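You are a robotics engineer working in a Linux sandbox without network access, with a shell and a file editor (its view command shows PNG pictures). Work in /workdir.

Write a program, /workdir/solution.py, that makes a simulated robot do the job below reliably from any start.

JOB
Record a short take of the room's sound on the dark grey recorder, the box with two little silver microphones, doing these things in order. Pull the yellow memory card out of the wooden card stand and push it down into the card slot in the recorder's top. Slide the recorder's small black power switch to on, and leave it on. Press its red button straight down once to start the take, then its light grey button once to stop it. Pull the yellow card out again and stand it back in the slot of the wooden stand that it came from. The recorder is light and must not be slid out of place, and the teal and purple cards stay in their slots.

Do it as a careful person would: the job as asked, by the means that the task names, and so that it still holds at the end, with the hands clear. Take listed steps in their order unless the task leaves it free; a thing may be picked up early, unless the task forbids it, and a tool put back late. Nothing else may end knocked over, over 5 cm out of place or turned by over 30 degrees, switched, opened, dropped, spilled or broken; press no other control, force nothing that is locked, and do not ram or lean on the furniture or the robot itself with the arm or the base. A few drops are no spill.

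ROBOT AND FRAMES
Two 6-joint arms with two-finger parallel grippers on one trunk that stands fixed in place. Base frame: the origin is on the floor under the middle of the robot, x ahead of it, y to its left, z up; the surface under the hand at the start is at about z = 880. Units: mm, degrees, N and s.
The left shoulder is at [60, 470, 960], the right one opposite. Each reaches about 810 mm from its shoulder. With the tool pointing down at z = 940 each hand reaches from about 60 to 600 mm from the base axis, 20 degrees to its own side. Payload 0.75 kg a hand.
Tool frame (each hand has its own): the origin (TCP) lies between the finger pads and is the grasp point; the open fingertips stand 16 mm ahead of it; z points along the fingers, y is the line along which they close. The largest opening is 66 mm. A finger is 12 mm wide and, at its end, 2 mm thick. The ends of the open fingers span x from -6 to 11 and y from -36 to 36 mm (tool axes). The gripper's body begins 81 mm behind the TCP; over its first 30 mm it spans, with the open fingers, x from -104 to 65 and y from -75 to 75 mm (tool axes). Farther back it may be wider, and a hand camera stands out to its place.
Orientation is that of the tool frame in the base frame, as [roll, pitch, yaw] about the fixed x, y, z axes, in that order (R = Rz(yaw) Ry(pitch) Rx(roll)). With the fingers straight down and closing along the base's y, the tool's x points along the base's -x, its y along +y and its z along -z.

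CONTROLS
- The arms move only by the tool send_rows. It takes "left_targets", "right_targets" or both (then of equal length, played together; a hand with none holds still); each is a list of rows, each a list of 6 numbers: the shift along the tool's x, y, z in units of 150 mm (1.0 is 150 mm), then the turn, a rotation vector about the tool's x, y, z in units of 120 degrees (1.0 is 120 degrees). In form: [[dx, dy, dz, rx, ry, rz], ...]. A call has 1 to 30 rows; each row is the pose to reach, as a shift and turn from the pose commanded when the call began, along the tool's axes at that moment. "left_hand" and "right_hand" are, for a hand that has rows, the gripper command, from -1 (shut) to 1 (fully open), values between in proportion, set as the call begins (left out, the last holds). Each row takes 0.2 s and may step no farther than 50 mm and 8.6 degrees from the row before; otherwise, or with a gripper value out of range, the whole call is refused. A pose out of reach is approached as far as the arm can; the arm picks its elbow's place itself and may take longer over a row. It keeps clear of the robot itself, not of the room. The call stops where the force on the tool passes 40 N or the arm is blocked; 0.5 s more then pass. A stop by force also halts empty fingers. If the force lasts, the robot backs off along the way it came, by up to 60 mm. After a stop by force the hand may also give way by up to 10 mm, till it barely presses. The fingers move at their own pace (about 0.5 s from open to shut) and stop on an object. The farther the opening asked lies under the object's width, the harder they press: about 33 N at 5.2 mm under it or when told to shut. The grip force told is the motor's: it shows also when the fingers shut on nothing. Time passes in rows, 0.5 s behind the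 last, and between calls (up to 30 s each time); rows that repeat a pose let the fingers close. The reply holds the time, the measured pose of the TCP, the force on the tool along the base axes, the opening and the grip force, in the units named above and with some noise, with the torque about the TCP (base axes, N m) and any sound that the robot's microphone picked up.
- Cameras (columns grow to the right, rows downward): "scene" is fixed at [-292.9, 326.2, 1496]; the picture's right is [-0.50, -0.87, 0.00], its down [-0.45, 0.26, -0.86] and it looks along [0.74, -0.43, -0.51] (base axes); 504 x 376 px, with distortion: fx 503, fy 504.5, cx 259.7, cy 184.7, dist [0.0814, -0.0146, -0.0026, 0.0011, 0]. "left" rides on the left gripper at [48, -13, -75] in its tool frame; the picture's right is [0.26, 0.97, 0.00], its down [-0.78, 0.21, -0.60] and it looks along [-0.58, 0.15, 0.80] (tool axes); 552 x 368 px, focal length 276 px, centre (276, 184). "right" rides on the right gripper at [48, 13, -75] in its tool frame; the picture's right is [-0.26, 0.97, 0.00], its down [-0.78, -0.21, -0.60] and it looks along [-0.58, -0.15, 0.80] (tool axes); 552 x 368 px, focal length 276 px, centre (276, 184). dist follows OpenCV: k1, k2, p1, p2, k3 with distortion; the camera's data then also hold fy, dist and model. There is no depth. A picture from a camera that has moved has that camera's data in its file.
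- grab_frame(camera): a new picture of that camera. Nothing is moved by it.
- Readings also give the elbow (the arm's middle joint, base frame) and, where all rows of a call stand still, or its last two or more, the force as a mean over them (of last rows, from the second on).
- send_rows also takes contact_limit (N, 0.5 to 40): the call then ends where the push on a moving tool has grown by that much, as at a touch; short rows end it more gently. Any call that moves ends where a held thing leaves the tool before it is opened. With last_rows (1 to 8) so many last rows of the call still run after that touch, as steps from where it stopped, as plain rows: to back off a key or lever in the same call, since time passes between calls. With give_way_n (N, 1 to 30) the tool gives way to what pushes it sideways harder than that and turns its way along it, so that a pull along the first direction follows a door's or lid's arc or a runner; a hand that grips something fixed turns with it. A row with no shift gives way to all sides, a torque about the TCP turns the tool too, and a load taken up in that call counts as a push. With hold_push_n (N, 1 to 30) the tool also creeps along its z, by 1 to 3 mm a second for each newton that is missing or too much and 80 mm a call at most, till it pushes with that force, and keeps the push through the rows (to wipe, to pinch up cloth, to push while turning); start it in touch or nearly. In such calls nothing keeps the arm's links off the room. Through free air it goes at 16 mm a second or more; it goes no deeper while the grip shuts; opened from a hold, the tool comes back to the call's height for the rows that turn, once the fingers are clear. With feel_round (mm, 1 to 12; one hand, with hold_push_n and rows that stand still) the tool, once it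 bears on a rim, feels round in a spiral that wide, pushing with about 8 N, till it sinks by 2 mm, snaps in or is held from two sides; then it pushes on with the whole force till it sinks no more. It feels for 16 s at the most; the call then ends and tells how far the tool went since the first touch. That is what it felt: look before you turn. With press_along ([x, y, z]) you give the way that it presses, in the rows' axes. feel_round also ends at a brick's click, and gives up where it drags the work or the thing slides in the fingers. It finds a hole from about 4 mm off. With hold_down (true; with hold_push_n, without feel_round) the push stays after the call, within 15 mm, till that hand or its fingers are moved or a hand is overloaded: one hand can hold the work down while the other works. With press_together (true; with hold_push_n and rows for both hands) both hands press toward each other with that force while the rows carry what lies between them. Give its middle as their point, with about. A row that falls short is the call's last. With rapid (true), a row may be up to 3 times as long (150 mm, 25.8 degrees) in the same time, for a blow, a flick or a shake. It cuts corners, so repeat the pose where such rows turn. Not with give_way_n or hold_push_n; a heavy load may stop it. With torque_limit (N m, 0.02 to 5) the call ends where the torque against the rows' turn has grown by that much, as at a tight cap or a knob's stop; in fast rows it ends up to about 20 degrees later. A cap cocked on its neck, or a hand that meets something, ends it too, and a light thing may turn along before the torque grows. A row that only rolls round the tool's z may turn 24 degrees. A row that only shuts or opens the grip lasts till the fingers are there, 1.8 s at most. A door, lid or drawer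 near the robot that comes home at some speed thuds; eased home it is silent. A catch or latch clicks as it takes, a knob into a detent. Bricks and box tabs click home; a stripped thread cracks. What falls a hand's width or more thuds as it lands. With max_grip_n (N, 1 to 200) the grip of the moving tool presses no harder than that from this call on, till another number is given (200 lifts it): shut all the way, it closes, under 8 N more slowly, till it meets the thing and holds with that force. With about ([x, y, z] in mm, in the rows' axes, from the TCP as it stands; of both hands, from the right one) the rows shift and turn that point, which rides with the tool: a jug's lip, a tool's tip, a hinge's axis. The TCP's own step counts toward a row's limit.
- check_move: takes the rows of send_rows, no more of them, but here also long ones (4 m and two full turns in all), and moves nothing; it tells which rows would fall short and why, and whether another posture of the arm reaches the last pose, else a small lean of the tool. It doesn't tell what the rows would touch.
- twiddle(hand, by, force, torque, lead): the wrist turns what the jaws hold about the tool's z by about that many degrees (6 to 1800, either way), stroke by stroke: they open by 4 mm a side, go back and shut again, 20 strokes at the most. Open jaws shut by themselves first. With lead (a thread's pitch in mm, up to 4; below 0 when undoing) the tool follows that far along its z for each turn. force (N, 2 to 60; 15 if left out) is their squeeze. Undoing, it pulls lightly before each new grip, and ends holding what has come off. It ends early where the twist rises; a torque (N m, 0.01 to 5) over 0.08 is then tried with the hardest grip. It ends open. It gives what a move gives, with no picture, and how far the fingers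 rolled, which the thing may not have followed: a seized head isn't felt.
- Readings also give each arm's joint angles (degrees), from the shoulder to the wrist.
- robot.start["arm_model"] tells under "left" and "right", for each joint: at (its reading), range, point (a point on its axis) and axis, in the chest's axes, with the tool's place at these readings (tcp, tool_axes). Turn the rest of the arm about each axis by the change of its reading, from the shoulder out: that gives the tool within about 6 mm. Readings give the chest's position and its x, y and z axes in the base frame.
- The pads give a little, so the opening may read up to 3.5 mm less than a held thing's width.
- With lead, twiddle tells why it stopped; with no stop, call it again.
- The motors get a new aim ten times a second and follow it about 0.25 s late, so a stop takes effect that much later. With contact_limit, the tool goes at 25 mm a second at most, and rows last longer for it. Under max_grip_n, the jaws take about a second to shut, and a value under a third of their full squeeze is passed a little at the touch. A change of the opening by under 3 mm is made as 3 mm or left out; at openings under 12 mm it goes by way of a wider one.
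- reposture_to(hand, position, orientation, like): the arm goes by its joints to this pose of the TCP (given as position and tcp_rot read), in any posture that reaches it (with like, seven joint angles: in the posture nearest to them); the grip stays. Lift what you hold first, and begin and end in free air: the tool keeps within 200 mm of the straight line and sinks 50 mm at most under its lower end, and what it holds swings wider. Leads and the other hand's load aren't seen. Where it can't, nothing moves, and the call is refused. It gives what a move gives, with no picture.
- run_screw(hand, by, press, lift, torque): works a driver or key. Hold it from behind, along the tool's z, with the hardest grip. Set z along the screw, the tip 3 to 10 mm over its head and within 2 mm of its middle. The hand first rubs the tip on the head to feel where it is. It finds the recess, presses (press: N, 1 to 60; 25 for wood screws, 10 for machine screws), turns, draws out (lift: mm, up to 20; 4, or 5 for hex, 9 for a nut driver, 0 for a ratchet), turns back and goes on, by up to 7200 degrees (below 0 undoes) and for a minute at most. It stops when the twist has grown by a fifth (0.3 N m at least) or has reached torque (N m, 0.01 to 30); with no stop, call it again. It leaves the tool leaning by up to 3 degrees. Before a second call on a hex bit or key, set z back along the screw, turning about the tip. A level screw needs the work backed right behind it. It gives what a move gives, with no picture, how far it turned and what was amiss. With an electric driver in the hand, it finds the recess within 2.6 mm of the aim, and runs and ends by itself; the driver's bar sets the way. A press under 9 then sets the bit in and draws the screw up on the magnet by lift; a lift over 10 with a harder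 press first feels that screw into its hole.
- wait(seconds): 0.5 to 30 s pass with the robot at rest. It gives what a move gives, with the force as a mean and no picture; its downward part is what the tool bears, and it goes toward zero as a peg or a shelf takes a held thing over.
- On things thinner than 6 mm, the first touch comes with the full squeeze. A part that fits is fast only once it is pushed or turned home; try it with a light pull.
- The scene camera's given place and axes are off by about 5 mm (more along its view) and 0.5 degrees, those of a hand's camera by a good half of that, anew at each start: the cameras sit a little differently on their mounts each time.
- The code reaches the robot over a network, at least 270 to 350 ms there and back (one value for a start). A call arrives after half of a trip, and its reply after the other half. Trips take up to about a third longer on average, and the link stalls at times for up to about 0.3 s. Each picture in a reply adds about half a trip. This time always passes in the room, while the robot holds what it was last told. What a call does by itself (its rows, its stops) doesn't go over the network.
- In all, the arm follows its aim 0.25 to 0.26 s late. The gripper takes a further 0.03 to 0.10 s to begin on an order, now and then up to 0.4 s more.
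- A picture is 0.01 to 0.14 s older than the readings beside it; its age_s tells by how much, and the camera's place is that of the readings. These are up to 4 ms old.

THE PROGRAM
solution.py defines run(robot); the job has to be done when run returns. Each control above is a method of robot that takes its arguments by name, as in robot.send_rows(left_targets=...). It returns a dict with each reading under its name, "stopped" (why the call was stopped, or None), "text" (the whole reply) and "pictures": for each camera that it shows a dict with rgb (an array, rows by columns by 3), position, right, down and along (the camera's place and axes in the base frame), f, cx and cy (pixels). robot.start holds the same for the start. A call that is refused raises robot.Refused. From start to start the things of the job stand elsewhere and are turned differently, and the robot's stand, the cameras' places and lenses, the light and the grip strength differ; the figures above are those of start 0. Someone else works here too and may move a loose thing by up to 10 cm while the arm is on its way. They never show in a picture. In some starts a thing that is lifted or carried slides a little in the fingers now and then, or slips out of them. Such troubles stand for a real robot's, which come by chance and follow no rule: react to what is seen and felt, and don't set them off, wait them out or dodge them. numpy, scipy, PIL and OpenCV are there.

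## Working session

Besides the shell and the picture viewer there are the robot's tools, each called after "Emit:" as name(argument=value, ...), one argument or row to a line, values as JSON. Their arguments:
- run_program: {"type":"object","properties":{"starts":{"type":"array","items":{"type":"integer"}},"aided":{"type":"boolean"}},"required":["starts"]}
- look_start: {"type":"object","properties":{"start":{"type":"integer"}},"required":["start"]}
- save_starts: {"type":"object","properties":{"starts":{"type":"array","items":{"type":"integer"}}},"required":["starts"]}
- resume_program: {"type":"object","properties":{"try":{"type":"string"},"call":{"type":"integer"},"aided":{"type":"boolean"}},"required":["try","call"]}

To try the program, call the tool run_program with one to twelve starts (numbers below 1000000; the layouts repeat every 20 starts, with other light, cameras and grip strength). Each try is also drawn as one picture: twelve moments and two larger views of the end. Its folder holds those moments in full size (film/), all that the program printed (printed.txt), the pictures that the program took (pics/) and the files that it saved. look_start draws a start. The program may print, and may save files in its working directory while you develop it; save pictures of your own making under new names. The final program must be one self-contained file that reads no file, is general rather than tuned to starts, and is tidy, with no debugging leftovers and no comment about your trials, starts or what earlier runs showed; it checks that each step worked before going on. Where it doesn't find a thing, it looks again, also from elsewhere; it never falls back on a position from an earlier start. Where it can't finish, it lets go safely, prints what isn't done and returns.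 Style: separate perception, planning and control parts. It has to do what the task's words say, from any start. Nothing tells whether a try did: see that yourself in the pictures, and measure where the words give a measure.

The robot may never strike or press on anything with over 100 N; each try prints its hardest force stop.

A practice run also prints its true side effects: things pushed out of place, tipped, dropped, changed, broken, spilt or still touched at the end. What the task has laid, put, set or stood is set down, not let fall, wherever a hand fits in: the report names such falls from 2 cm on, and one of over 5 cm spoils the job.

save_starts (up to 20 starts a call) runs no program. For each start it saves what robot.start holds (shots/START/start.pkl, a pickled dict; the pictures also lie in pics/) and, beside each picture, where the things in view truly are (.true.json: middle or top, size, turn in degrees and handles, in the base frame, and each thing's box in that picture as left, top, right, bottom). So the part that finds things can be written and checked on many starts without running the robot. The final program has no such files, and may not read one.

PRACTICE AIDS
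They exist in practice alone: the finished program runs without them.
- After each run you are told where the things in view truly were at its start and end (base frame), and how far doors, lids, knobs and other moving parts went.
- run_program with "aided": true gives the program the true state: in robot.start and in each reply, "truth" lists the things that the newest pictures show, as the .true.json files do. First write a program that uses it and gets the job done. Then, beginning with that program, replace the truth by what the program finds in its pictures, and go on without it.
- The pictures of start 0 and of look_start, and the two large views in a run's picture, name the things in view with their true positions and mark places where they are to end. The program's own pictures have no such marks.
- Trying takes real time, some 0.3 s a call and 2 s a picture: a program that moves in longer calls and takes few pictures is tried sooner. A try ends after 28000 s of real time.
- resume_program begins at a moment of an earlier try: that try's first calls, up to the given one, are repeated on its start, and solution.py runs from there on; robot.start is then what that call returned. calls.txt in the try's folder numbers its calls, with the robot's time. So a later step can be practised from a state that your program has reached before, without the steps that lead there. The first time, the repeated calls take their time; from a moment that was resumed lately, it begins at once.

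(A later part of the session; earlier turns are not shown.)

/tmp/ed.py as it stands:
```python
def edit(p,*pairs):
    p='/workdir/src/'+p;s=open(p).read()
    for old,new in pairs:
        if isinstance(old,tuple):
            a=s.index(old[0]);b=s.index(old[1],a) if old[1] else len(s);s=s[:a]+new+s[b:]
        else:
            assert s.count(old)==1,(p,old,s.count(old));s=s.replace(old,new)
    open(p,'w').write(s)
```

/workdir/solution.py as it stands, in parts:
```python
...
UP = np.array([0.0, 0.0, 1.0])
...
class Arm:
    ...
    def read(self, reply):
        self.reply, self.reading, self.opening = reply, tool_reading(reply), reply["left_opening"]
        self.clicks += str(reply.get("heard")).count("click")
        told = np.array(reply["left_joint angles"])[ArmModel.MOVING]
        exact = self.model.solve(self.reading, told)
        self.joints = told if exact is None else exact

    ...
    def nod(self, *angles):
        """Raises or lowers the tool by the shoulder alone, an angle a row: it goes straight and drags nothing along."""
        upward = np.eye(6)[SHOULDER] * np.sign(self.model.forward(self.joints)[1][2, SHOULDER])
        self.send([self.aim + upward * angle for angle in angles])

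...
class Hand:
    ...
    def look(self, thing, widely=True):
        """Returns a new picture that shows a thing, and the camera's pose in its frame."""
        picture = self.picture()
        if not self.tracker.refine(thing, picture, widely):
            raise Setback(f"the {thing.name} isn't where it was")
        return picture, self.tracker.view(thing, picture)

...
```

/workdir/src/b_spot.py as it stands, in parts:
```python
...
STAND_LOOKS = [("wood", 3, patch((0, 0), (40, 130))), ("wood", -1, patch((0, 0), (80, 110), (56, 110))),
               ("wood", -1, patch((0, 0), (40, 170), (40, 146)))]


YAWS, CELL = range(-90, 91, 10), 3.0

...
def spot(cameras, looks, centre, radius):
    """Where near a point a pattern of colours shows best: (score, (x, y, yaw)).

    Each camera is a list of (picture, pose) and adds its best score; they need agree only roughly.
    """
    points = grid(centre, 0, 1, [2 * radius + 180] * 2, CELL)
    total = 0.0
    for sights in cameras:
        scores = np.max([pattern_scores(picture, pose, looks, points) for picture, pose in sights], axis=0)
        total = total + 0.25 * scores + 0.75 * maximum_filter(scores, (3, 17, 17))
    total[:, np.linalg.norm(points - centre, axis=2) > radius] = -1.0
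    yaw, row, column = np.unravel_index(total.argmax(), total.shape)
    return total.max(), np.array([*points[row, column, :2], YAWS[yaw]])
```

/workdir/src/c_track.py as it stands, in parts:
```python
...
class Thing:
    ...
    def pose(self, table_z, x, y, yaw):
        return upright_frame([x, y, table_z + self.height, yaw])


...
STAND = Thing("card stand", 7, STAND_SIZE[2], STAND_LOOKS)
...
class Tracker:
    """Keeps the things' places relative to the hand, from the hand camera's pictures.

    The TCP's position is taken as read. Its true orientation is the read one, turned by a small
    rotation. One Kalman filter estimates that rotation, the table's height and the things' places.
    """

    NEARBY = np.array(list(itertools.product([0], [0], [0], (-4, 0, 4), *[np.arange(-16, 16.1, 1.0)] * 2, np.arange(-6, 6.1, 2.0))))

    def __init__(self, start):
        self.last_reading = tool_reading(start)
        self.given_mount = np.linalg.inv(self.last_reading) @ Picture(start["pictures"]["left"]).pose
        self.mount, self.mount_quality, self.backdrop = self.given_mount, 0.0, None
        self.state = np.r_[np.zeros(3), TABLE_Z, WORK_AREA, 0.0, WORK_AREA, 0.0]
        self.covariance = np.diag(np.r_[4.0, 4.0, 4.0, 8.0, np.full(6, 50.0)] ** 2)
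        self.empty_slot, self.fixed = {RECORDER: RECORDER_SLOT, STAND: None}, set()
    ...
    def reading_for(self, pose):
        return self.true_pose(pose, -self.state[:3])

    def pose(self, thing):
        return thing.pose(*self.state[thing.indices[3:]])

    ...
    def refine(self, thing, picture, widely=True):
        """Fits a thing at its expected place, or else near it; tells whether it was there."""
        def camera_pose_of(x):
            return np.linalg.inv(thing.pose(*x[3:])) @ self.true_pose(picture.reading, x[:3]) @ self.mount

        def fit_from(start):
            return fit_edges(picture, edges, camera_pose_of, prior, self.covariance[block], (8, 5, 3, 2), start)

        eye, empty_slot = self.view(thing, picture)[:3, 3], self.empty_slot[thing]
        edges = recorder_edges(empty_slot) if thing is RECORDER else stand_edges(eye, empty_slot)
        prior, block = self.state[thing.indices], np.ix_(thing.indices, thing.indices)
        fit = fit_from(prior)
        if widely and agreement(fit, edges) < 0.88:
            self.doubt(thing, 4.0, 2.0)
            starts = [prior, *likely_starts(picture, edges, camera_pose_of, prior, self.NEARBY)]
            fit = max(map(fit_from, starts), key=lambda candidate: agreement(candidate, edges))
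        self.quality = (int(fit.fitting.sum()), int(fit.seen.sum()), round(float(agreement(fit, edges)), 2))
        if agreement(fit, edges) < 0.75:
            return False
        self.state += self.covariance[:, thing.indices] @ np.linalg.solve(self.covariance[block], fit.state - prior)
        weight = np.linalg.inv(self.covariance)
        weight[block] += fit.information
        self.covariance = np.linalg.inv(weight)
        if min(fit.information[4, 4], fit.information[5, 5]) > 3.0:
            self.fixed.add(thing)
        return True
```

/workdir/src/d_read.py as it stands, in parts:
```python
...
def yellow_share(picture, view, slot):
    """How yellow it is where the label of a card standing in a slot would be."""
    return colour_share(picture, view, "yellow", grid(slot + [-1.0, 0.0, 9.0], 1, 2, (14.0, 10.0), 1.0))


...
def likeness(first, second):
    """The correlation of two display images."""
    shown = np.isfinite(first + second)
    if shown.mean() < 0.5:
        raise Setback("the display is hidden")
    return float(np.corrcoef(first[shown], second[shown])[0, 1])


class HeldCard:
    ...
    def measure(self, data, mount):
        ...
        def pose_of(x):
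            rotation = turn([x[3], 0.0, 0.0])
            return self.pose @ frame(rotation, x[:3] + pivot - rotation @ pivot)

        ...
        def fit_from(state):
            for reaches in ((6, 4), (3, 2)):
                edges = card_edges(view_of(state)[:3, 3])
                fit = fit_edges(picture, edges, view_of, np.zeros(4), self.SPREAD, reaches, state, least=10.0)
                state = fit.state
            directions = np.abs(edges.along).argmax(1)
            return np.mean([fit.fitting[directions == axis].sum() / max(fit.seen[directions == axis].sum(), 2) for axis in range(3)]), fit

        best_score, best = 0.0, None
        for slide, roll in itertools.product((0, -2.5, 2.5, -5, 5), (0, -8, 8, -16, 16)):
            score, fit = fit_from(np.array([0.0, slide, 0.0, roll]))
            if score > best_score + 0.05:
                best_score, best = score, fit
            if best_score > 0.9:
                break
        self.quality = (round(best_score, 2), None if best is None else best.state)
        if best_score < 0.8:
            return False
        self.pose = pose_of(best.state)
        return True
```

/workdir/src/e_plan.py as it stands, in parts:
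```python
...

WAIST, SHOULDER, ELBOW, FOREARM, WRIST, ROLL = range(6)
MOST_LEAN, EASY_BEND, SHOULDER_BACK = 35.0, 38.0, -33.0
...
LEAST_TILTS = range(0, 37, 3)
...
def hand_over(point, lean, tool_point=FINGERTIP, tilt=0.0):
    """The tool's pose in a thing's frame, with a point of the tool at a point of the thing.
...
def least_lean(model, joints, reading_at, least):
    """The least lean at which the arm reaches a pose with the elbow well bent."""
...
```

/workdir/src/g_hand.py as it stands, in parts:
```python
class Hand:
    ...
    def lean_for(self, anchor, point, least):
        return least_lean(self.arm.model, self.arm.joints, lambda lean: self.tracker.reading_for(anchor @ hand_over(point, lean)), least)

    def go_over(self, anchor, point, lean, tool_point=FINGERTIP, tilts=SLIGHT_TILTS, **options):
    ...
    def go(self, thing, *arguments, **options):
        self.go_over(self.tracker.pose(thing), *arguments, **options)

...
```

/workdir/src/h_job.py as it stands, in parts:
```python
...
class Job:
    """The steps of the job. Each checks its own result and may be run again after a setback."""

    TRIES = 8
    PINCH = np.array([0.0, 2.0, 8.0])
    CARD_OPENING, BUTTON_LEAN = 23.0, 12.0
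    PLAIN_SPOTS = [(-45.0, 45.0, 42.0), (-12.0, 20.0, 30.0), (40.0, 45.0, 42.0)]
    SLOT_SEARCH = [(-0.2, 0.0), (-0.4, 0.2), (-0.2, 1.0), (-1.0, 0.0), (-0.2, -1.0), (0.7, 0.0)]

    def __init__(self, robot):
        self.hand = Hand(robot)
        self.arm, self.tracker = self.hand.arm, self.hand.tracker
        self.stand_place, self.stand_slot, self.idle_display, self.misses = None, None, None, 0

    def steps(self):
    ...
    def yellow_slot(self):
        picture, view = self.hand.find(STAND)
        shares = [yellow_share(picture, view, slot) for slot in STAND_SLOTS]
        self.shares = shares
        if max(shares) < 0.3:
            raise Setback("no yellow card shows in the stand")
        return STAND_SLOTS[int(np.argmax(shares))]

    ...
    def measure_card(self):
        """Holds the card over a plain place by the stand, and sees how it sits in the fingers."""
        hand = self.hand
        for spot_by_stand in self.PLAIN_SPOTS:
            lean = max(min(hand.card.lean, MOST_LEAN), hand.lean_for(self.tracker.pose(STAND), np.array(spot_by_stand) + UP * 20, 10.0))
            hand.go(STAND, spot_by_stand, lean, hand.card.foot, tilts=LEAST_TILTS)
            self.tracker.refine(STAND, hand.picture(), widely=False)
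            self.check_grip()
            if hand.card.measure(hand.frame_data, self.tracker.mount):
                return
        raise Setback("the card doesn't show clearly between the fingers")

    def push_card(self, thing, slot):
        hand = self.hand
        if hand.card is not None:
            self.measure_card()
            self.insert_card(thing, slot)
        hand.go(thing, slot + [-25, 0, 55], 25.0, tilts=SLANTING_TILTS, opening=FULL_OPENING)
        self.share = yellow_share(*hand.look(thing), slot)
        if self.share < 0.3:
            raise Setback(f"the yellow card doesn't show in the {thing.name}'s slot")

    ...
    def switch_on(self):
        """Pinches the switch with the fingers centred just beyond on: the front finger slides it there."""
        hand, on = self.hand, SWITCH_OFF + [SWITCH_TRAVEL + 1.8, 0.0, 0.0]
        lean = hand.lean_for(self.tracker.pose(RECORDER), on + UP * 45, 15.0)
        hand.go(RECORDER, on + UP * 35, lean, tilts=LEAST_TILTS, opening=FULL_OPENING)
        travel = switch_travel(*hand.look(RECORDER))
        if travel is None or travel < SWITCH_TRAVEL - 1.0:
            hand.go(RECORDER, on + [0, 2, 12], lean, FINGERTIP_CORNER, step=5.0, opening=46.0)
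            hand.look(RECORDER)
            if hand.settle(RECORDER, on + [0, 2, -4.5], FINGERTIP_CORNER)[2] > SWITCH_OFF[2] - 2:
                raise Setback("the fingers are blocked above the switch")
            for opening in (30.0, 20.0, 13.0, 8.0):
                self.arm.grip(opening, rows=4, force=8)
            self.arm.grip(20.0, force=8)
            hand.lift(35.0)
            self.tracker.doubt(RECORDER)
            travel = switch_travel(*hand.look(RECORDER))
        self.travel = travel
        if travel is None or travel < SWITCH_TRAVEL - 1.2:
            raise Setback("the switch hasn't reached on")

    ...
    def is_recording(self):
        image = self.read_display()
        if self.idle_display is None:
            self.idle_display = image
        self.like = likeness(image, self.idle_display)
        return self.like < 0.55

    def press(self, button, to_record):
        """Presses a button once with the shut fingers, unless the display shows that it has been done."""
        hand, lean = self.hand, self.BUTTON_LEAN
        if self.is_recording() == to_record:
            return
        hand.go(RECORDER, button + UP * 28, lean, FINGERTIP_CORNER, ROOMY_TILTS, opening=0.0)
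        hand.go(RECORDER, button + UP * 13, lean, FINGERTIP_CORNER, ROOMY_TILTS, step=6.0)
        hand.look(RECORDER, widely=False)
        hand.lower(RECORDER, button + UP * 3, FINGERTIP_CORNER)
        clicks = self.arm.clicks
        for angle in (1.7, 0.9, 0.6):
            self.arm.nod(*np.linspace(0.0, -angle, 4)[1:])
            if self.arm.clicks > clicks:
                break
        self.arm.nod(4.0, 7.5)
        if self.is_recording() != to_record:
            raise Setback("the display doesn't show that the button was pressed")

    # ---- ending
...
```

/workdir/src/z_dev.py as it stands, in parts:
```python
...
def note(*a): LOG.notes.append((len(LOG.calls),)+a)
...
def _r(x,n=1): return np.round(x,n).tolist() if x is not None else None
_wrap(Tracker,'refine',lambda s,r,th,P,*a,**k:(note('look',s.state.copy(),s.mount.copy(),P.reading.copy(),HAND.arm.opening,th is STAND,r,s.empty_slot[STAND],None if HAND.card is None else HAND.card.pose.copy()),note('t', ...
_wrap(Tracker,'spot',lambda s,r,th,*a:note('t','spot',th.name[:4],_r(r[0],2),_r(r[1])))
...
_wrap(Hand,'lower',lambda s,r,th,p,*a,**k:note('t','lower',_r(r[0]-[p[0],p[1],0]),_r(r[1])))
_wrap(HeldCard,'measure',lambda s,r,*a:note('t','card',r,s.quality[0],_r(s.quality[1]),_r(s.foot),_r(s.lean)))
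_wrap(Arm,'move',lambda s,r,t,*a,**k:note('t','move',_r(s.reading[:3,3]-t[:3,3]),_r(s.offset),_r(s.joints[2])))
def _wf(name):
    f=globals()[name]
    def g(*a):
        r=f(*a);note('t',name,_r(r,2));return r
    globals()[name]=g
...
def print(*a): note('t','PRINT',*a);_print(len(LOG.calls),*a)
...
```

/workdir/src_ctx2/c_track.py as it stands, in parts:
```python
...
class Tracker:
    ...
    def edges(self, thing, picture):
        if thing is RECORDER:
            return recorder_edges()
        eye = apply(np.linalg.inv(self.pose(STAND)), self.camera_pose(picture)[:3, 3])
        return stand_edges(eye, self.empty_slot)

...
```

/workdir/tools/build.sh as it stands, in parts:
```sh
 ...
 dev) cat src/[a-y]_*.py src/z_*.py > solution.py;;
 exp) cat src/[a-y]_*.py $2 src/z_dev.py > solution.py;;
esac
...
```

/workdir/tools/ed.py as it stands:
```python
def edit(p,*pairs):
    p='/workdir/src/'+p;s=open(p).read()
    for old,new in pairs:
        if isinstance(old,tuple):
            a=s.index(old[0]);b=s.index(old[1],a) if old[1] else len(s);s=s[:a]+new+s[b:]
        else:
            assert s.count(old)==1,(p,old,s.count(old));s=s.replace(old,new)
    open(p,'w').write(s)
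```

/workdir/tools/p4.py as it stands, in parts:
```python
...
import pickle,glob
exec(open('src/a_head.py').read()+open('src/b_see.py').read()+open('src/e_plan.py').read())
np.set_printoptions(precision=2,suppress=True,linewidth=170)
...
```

```bash
cd /workdir; cat src/b_see.py
```

```text
# ---------------------------------------------------------------------------- perception: pictures

GREY, RED, BLUE, WOOD = range(4)
RIDGE, DARK_INSIDE, BRIGHT_INSIDE = 0, 1, -1
Fit = collections.namedtuple("Fit", "state information fitting seen")


class Picture:
    """One camera picture with its lens and its pose as read."""

    def __init__(self, data):
        self.rgb = np.asarray(data["rgb"], np.float32)
        self.height, self.width = self.rgb.shape[:2]
        self.pose = frame(nearest_rotation([data["right"], data["down"], data["along"]]), data["position"])
        self.focal = np.array([data["f"], data.get("fy", data["f"])])
        self.centre = np.array([data["cx"], data["cy"]]) - 0.5
        self.distortion = data.get("dist")
        self.clear = np.ones((self.height, self.width), np.uint8)
        self.channels = [self.rgb.mean(2), self.rgb[..., 0], self.rgb[..., 2], self.rgb[..., 0] - self.rgb[..., 2]]

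    def project(self, pose, points):
        """Array coordinates (column, row) of points, seen by this lens from a pose."""
        local = (np.asarray(points, float) - pose[:3, 3]) @ pose[:3, :3]
        plane = np.clip(local[..., :2] / np.maximum(local[..., 2:], 1.0), -20.0, 20.0)
        if self.distortion is not None:
            k1, k2, p1, p2, k3 = self.distortion
            x, y = plane[..., :1], plane[..., 1:]
            r2 = np.minimum(x * x + y * y, 1.2)
            skew = np.concatenate([2 * p1 * x * y + p2 * (r2 + 2 * x * x), p1 * (r2 + 2 * y * y) + 2 * p2 * x * y], -1)
            plane = plane * (1 + r2 * (k1 + r2 * (k2 + r2 * k3))) + skew
        return plane * self.focal + self.centre

    def hide(self, pose, corners, margin=4):
        """Marks what a convex body in front of the camera covers."""
        hull = cv2.convexHull(np.round(self.project(pose, corners)).astype(np.int32))
        cv2.fillConvexPoly(self.clear, hull, 0)
        cv2.polylines(self.clear, [hull], True, 0, 2 * margin + 1)

    def shows(self, pixels):
        column, row = np.round(pixels[..., 0]).astype(int), np.round(pixels[..., 1]).astype(int)
        inside = (column > 3) & (column < self.width - 4) & (row > 3) & (row < self.height - 4)
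        return inside & (self.clear[row * inside, column * inside] > 0)

    def sample(self, channel, pixels):
        return map_coordinates(self.channels[channel], [pixels[..., 1], pixels[..., 0]], order=1, mode="nearest")


class Edges:
    """Points along a thing's edges, each with its direction, outward side, polarity and channel."""

    def __init__(self):
        self.points, self.along, self.outward = np.zeros((3, 0, 3))
        self.polarity, self.channel = np.zeros((2, 0), int)

    @property
    def softness(self):
        """How many pixels count as one at each point: the wood's rounded outline is less sharp."""
        return np.where(self.channel == WOOD, 2.2, 1.0)

    def add_line(self, start, end, outward, polarity, channel=GREY, inset=1.5, spacing=2.5):
        start, end = np.asarray(start, float), np.asarray(end, float)
        length = np.linalg.norm(end - start)
        count = max(2, int(length / spacing))
        along = np.tile((end - start) / length, (count, 1))
        self.points = np.vstack([self.points, start + along * np.linspace(inset, length - inset, count)[:, None]])
        self.along = np.vstack([self.along, along])
        self.outward = np.vstack([self.outward, np.tile(outward, (count, 1))])
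        self.polarity = np.append(self.polarity, [polarity] * count)
        self.channel = np.append(self.channel, [channel] * count)

    def add_rectangle(self, centre, size, polarity, **options):
        for start, end, outward in rectangle_sides(centre, size):
            self.add_line(start, end, outward, polarity, **options)


def rectangle_sides(centre, size):
    """Start, end and outward direction of each side of a level rectangle."""
    half = np.array([size[0], size[1], 0.0]) / 2
    for outward in np.array([[1.0, 0, 0], [0, 1, 0], [-1, 0, 0], [0, -1, 0]]):
        middle, run = centre + outward * half, np.cross(UP, outward) * half
        yield middle - run, middle + run, outward


class EdgeSearch:
    """How much a picture looks like an edge, at steps across each edge point of a model."""

    STEP = 0.25

    def __init__(self, picture, pose, edges, reach):
        self.pixels = picture.project(pose, edges.points)
        tangent = unit(picture.project(pose, edges.points + 0.1 * edges.along) - self.pixels + 1e-9)
        outward = picture.project(pose, edges.points + 0.1 * edges.outward) - self.pixels
        self.normal = tangent[:, ::-1] * [1, -1]
        self.normal *= np.where((self.normal * outward).sum(1) < 0, -1, 1)[:, None]
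        steps = np.arange(-reach - 3, reach + 3.01, self.STEP)
        across = self.pixels[:, None] + self.normal[:, None] * steps[:, None]
        patch = across[:, :, None] + tangent[:, None, None] * np.arange(-2, 3)[:, None]
        profile = np.zeros(across.shape[:2])
        for channel in set(edges.channel):
            profile[edges.channel == channel] = picture.sample(channel, patch[edges.channel == channel]).mean(2)
        step = gaussian_filter1d(profile, 2.5, axis=1, order=1) * 4 * edges.polarity[:, None]
        ridge = gaussian_filter1d(profile, 3.2, axis=1, order=2) * -16
        strength = np.where((edges.polarity == RIDGE)[:, None], ridge, step) * picture.shows(across)
        self.offsets, self.strength = steps[12:-12], strength[:, 12:-12]
        self.visible = picture.shows(self.pixels)

    def peaks(self, least=2.0):
        """The edge pixel of each point, and whether there is one."""
        rows = np.arange(len(self.pixels))
        best = self.strength.argmax(1)
        index = np.clip(best, 1, len(self.offsets) - 2)
        before, peak, after = (self.strength[rows, index + k] for k in (-1, 0, 1))
        fraction = 0.5 * (before - after) / (before - 2 * peak + after - 1e-9)
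        found = (best == index) & (peak > least) & (np.minimum(before, after) > 0) & self.visible
        offset = self.offsets[index] + self.STEP * np.clip(fraction, -1, 1)
        return self.pixels + self.normal * offset[:, None], found


def fit_edges(picture, edges, camera_pose_of, prior, covariance, reaches, start=None, least=2.0):
    """Adjusts parameters till a model's edges lie on a picture's.

    camera_pose_of gives the camera's pose in the model's frame for some parameters. Returns the
    parameters, the information that the picture adds, and which points fit and are in view.
    """
    state = np.array(prior if start is None else start, float)
    prior_weight = np.linalg.inv(covariance)
    for reach in reaches:
        search = EdgeSearch(picture, camera_pose_of(state), edges, reach)
        pixels, found = search.peaks(least)

        def misfit(x):
            offset = ((picture.project(camera_pose_of(x), edges.points) - pixels) * search.normal).sum(1)
            return (offset / edges.softness)[found]

        slope = np.stack([(misfit(state + 0.01 * e) - misfit(state)) / 0.01 for e in np.eye(len(state))], 1)
        for width in (reach / 2, reach / 4, reach / 6, reach / 6):
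            error = misfit(state)
            weighted = slope.T / (1 + (error / width) ** 2)
            information = weighted @ slope
            state -= np.linalg.solve(information + prior_weight, weighted @ error + prior_weight @ (state - prior))
    fitting = found.copy()
    fitting[found] = np.abs(misfit(state)) < 0.8
    return Fit(state, information, fitting, search.visible)


def likely_starts(picture, edges, camera_pose_of, prior, changes, count=4, reach=36):
    """Of some changes to the parameters, the few distinct ones that put a model on the most edges."""
    search = EdgeSearch(picture, camera_pose_of(prior), edges, reach)
    slope = [((picture.project(camera_pose_of(prior + e), edges.points) - search.pixels) * search.normal).sum(1)
             for e in np.eye(len(prior))]
    support = maximum_filter(np.clip(search.strength, 0.0, 6.0), (1, 9))
    index = np.clip(np.round((changes @ slope + reach) / search.STEP).astype(int), 0, support.shape[1] - 1)
    score = support[np.arange(len(support)), index].sum(1)
    for _ in range(count):
        best = changes[score.argmax()]
        score[np.linalg.norm(changes - best, axis=1) < 3.0] = -1.0
        yield prior + best


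# ---------------------------------------------------------------------------- perception: models

def recorder_edges(empty_slot):
    """The marks on the recorder's top. Its border line is left out beside the display and the brand's name."""
    edges = Edges()
    border = np.array([[41.5, 32, 0], [41.5, -70, 0], [-41.5, -70, 0], [-41.5, 70, 0], [6, 70, 0]])
    for start, end in zip(border, border[1:]):
        edges.add_line(start, end, np.cross(UP, unit(end - start)), RIDGE, inset=4.0)
    edges.add_rectangle(DISPLAY, DISPLAY_SIZE, DARK_INSIDE)
    if empty_slot is not None:
        edges.add_rectangle(empty_slot, np.subtract(SLOT_SIZE, 0.15), DARK_INSIDE, inset=1.2, spacing=1.5)
    edges.add_rectangle(GREY_BUTTON, BUTTON_SIZE, BRIGHT_INSIDE, inset=2.0)
    edges.add_rectangle(RED_BUTTON, BUTTON_SIZE, BRIGHT_INSIDE, channel=RED, inset=2.0)
    for x in (-48.7, 48.7):
        edges.add_rectangle(np.array([x, -78.55, 0.0]), (4.1, 4.1), BRIGHT_INSIDE, inset=1.8)
    return edges


def stand_edges(eye, empty_slot, rounding=2.0, shaded=0.35):
    """The stand's outline as seen from a point of its frame, and the slots' rims where no card hides them.

    The outermost strip of its rounded edges is shaded and doesn't show as wood.
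    """
    edges = Edges()
    for start, end, outward in rectangle_sides(np.zeros(3), np.subtract(STAND_SIZE[:2], 2 * rounding)):
        side_in_view = (eye - start) @ outward > rounding
        axis = -UP * (STAND_SIZE[2] - rounding if side_in_view else rounding)
        sight = unit(np.cross(end - start, eye - start - axis))
        shift = axis + (rounding - shaded) * sight * np.sign(sight @ outward)
        edges.add_line(start + shift, end + shift, outward, BRIGHT_INSIDE, channel=WOOD, inset=4.0)
    for slot in STAND_SLOTS:
        for start, end, outward in rectangle_sides(slot, SLOT_SIZE):
            if slot is empty_slot or (outward[1] and (eye - start) @ outward > 5.0):
                edges.add_line(start, end, outward, DARK_INSIDE, inset=1.2, spacing=1.0 if outward[1] else 2.0)
    return edges


def card_edges(eye, blur=0.12):
    """The card's outline as seen from a point of its frame, whose origin is the middle of its foot.

    The foot itself is left out, as its bright contacts blur it.
    """
    edges, centre, half, axes = Edges(), UP * CARD_SIZE[2] / 2, CARD_SIZE / 2 - blur, np.eye(3)
    for (a, b), (side_a, side_b) in itertools.product(itertools.combinations(range(3), 2), itertools.product((-1, 1), repeat=2)):
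        normal_a, normal_b, run = side_a * axes[a], side_b * axes[b], axes[3 - a - b] * half
        middle = centre + (normal_a + normal_b) * half
        if ((eye - middle) @ normal_a > 0) != ((eye - middle) @ normal_b > 0) and normal_b[2] >= 0:
            short = run[0] > 0
            edges.add_line(middle - run, middle + run, normal_a + normal_b, DARK_INSIDE, channel=BLUE,
                           inset=0.8 if short else 1.8, spacing=0.5 if short else 1.2 if run[1] > 0 else 3.0)
    return edges


def card_corners():
    return np.array(list(itertools.product((-0.5, 0.5), (-0.5, 0.5), (0, 1)))) * CARD_SIZE


def finger_edges(opening):
    """The outline of both fingers in the tool frame."""
    edges = Edges()
    rear, front = FINGERTIP_X
    for side in (-1, 1):
        def at(x, outside, z):
            return [x, side * (opening / 2 + outside), z]

        edges.add_line(at(front, 2.27, 16), at(15.4, 17.5, -20), [1, 0, 0], DARK_INSIDE, inset=2.0, spacing=2.0)
        edges.add_line(at(rear, 0, 16), at(front, 0, 16), [0, -side, 0], DARK_INSIDE, inset=2.0, spacing=1.8)
        edges.add_line(at(rear, 0, 16), at(-14.9, 3.7, -20), [0, -side, 0], DARK_INSIDE, inset=2.0, spacing=2.0)
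    return edges


def finger_bodies(opening):
    """The corners of convex bodies that enclose the fingers, in the tool frame."""
    sections = [(16, FINGERTIP_X, (0, 2.3)), (-29, (-18.2, 17.3), (0, 21.3)), (-36, (-21, 21), (0, 29)),
                (-50, (-26, 24), (0, 32)), (-70, (-33, 22), (0, 27))]
    for side, pair in itertools.product((-1, 1), zip(sections, sections[1:])):
        yield [[x, side * (opening / 2 + y), z] for z, xs, ys in pair for x in xs for y in ys]
```

```bash
cd /workdir; cat > /tmp/e.py <<'EOF'
exec(open('tools/ed.py').read())
edit('c_track.py',
("        self.quality = (int(fit.fitting.sum()), int(fit.seen.sum()), round(float(agreement(fit, edges)), 2))\n",""))
edit('d_read.py',
("        self.quality = (round(best_score, 2), None if best is None else best.state)\n",""),
("        self.pose = pose_of(best.state)\n        return True\n","        self.pose = pose_of(best.state)\n        return True\n\n\n"))
edit('h_job.py',
("        self.shares = shares\n",""),
("        self.share = yellow_share(*hand.look(thing), slot)\n        if self.share < 0.3:","        if yellow_share(*hand.look(thing), slot) < 0.3:"),
("        self.travel = travel\n",""),
("        self.like = likeness(image, self.idle_display)\n        return self.like < 0.55","        return likeness(image, self.idle_display) < 0.55"),
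("        self.arm.nod(4.0, 7.5)\n","        self.arm.nod(4.0, 7.5)\n        if self.arm.clicks > clicks + 1:\n            print(\"The button bounced and clicked more than once.\")\n"))
edit('z_dev.py',
("getattr(s,'quality',0)","Q[0]"),
("note('t','card',r,s.quality[0],_r(s.quality[1]),","note('t','card',r,"),
("def _wf(name):","""Q=[0];_agreement=agreement
def agreement(fit,edges):
    a=_agreement(fit,edges);Q[0]=(int(fit.fitting.sum()),int(fit.seen.sum()),round(float(a),2));return a
def _wf(name):"""))
EOF
python /tmp/e.py; tools/build.sh final; grep -n -B3 '^# ------' solution.py | cat -A | cut -c1-70 | head -70; python - <<'EOF'
import ast,re,collections
src=open('/workdir/solution.py').read();t=ast.parse(src)
names=collections.Counter(re.findall(r'[A-Za-z_][A-Za-z_0-9]*',src))
defs=set()
for n in ast.walk(t):
    if isinstance(n,(ast.FunctionDef,ast.ClassDef)): defs.add(n.name)
    if isinstance(n,ast.Name) and isinstance(n.ctx,ast.Store): defs.add(n.id)
    if isinstance(n,ast.Attribute) and isinstance(n.ctx,ast.Store): defs.add(n.attr)
    if isinstance(n,ast.alias): defs.add(n.name)
    if isinstance(n,ast.arg): defs.add(n.arg)
print([d for d in defs if names[d]<2]); print(max(map(len,src.splitlines())), sum(len(l)>130 for l in src.splitlines()))
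EOF
python -m pyflakes solution.py 2>&1 | head
```

```text
1220 solution.py
11-from scipy.ndimage import gaussian_filter1d, map_coordinates, maxim
12-from scipy.spatial.transform import Rotation$
13-$
14:# -----------------------------------------------------------------
--$
45-    """A step went wrong in a way that another try may mend."""$
46-$
47-$
48:# -----------------------------------------------------------------
--$
91-    return frame(rotation, reply["left_position"])$
92-$
93-$
94:# -----------------------------------------------------------------
--$
250-        yield prior + best$
251-$
252-$
253:# ----------------------------------------------------------------
--$
329-        yield [[x, side * (opening / 2 + y), z] for z, xs, ys in p
330-$
331-$
332:# ----------------------------------------------------------------
--$
406-    yaw, row, column = np.unravel_index(total.argmax(), total.shap
407-    return total.max(), np.array([*points[row, column, :2], YAWS[y
408-$
409:# ----------------------------------------------------------------
--$
547-        return True$
548-$
549-$
550:# ----------------------------------------------------------------
--$
647-        return True$
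648-$
649-$
650:# ----------------------------------------------------------------
--$
745-    return [frame(turn(rotation * k) @ start[:3, :3], start[:3, 3]
746-$
747-$
748:# ----------------------------------------------------------------
--$
974-        self.go_over(np.eye(4), self.home, 10.0, np.zeros(3), LEAS
975-$
976-$
977:# ----------------------------------------------------------------
['WRIST', 'FOREARM', 'numpy', 'ROLL']
138 4
python3.13: No module named pyflakes
```

```bash
cd /workdir; cat > /tmp/e.py <<'EOF'
exec(open('tools/ed.py').read())
edit('b_spot.py',("YAWS[yaw]])\n","YAWS[yaw]])\n\n"),
("""(40, 146)))]


YAWS""","""(40, 146)))]
YAWS"""))
edit('e_plan.py',("WAIST, SHOULDER, ELBOW, FOREARM, WRIST, ROLL = range(6)","WAIST, SHOULDER, ELBOW = range(3)"))
edit('c_track.py',
("    NEARBY = np.array(list(itertools.product([0], [0], [0], (-4, 0, 4), *[np.arange(-16, 16.1, 1.0)] * 2, np.arange(-6, 6.1, 2.0))))",
 "    NEARBY = np.array(list(itertools.product([0], [0], [0], (-4, 0, 4), range(-16, 17), range(-16, 17), range(-6, 7, 2))), float)"))
edit('h_job.py',
("""        for spot_by_stand in self.PLAIN_SPOTS:
            lean = max(min(hand.card.lean, MOST_LEAN), hand.lean_for(self.tracker.pose(STAND), np.array(spot_by_stand) + UP * 20, 10.0))
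            hand.go(STAND, spot_by_stand, lean, hand.card.foot, tilts=LEAST_TILTS)
""","""        for place in self.PLAIN_PLACES:
            lean = np.clip(hand.card.lean, hand.lean_for(self.tracker.pose(STAND), place + UP * 20, 10.0), MOST_LEAN)
            hand.go(STAND, place, lean, hand.card.foot, tilts=LEAST_TILTS)
"""),
("PLAIN_SPOTS = [(-45.0, 45.0, 42.0), (-12.0, 20.0, 30.0), (40.0, 45.0, 42.0)]","PLAIN_PLACES = np.array([(-45.0, 45.0, 42.0), (-12.0, 20.0, 30.0), (40.0, 45.0, 42.0)])"))
edit('d_read.py',
("""            directions = np.abs(edges.along).argmax(1)
            return np.mean([fit.fitting[directions == axis].sum() / max(fit.seen[directions == axis].sum(), 2) for axis in range(3)]), fit
""","""            parts = [np.abs(edges.along).argmax(1) == axis for axis in range(3)]
            return np.mean([fit.fitting[part].sum() / max(fit.seen[part].sum(), 2) for part in parts]), fit
"""))
edit('g_hand.py',
("""        return least_lean(self.arm.model, self.arm.joints, lambda lean: self.tracker.reading_for(anchor @ hand_over(point, lean)), least)
""","""        def reading_at(lean):
            return self.tracker.reading_for(anchor @ hand_over(point, lean))

        return least_lean(self.arm.model, self.arm.joints, reading_at, least)
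"""))
EOF
python /tmp/e.py; tools/build.sh final; awk 'length>128{print FILENAME": "FNR": "length}' solution.py; cp solution.py /workdir/tools/final_v1.py
```

```text
1222 solution.py
solution.py: 296: 129
solution.py: 440: 129
```

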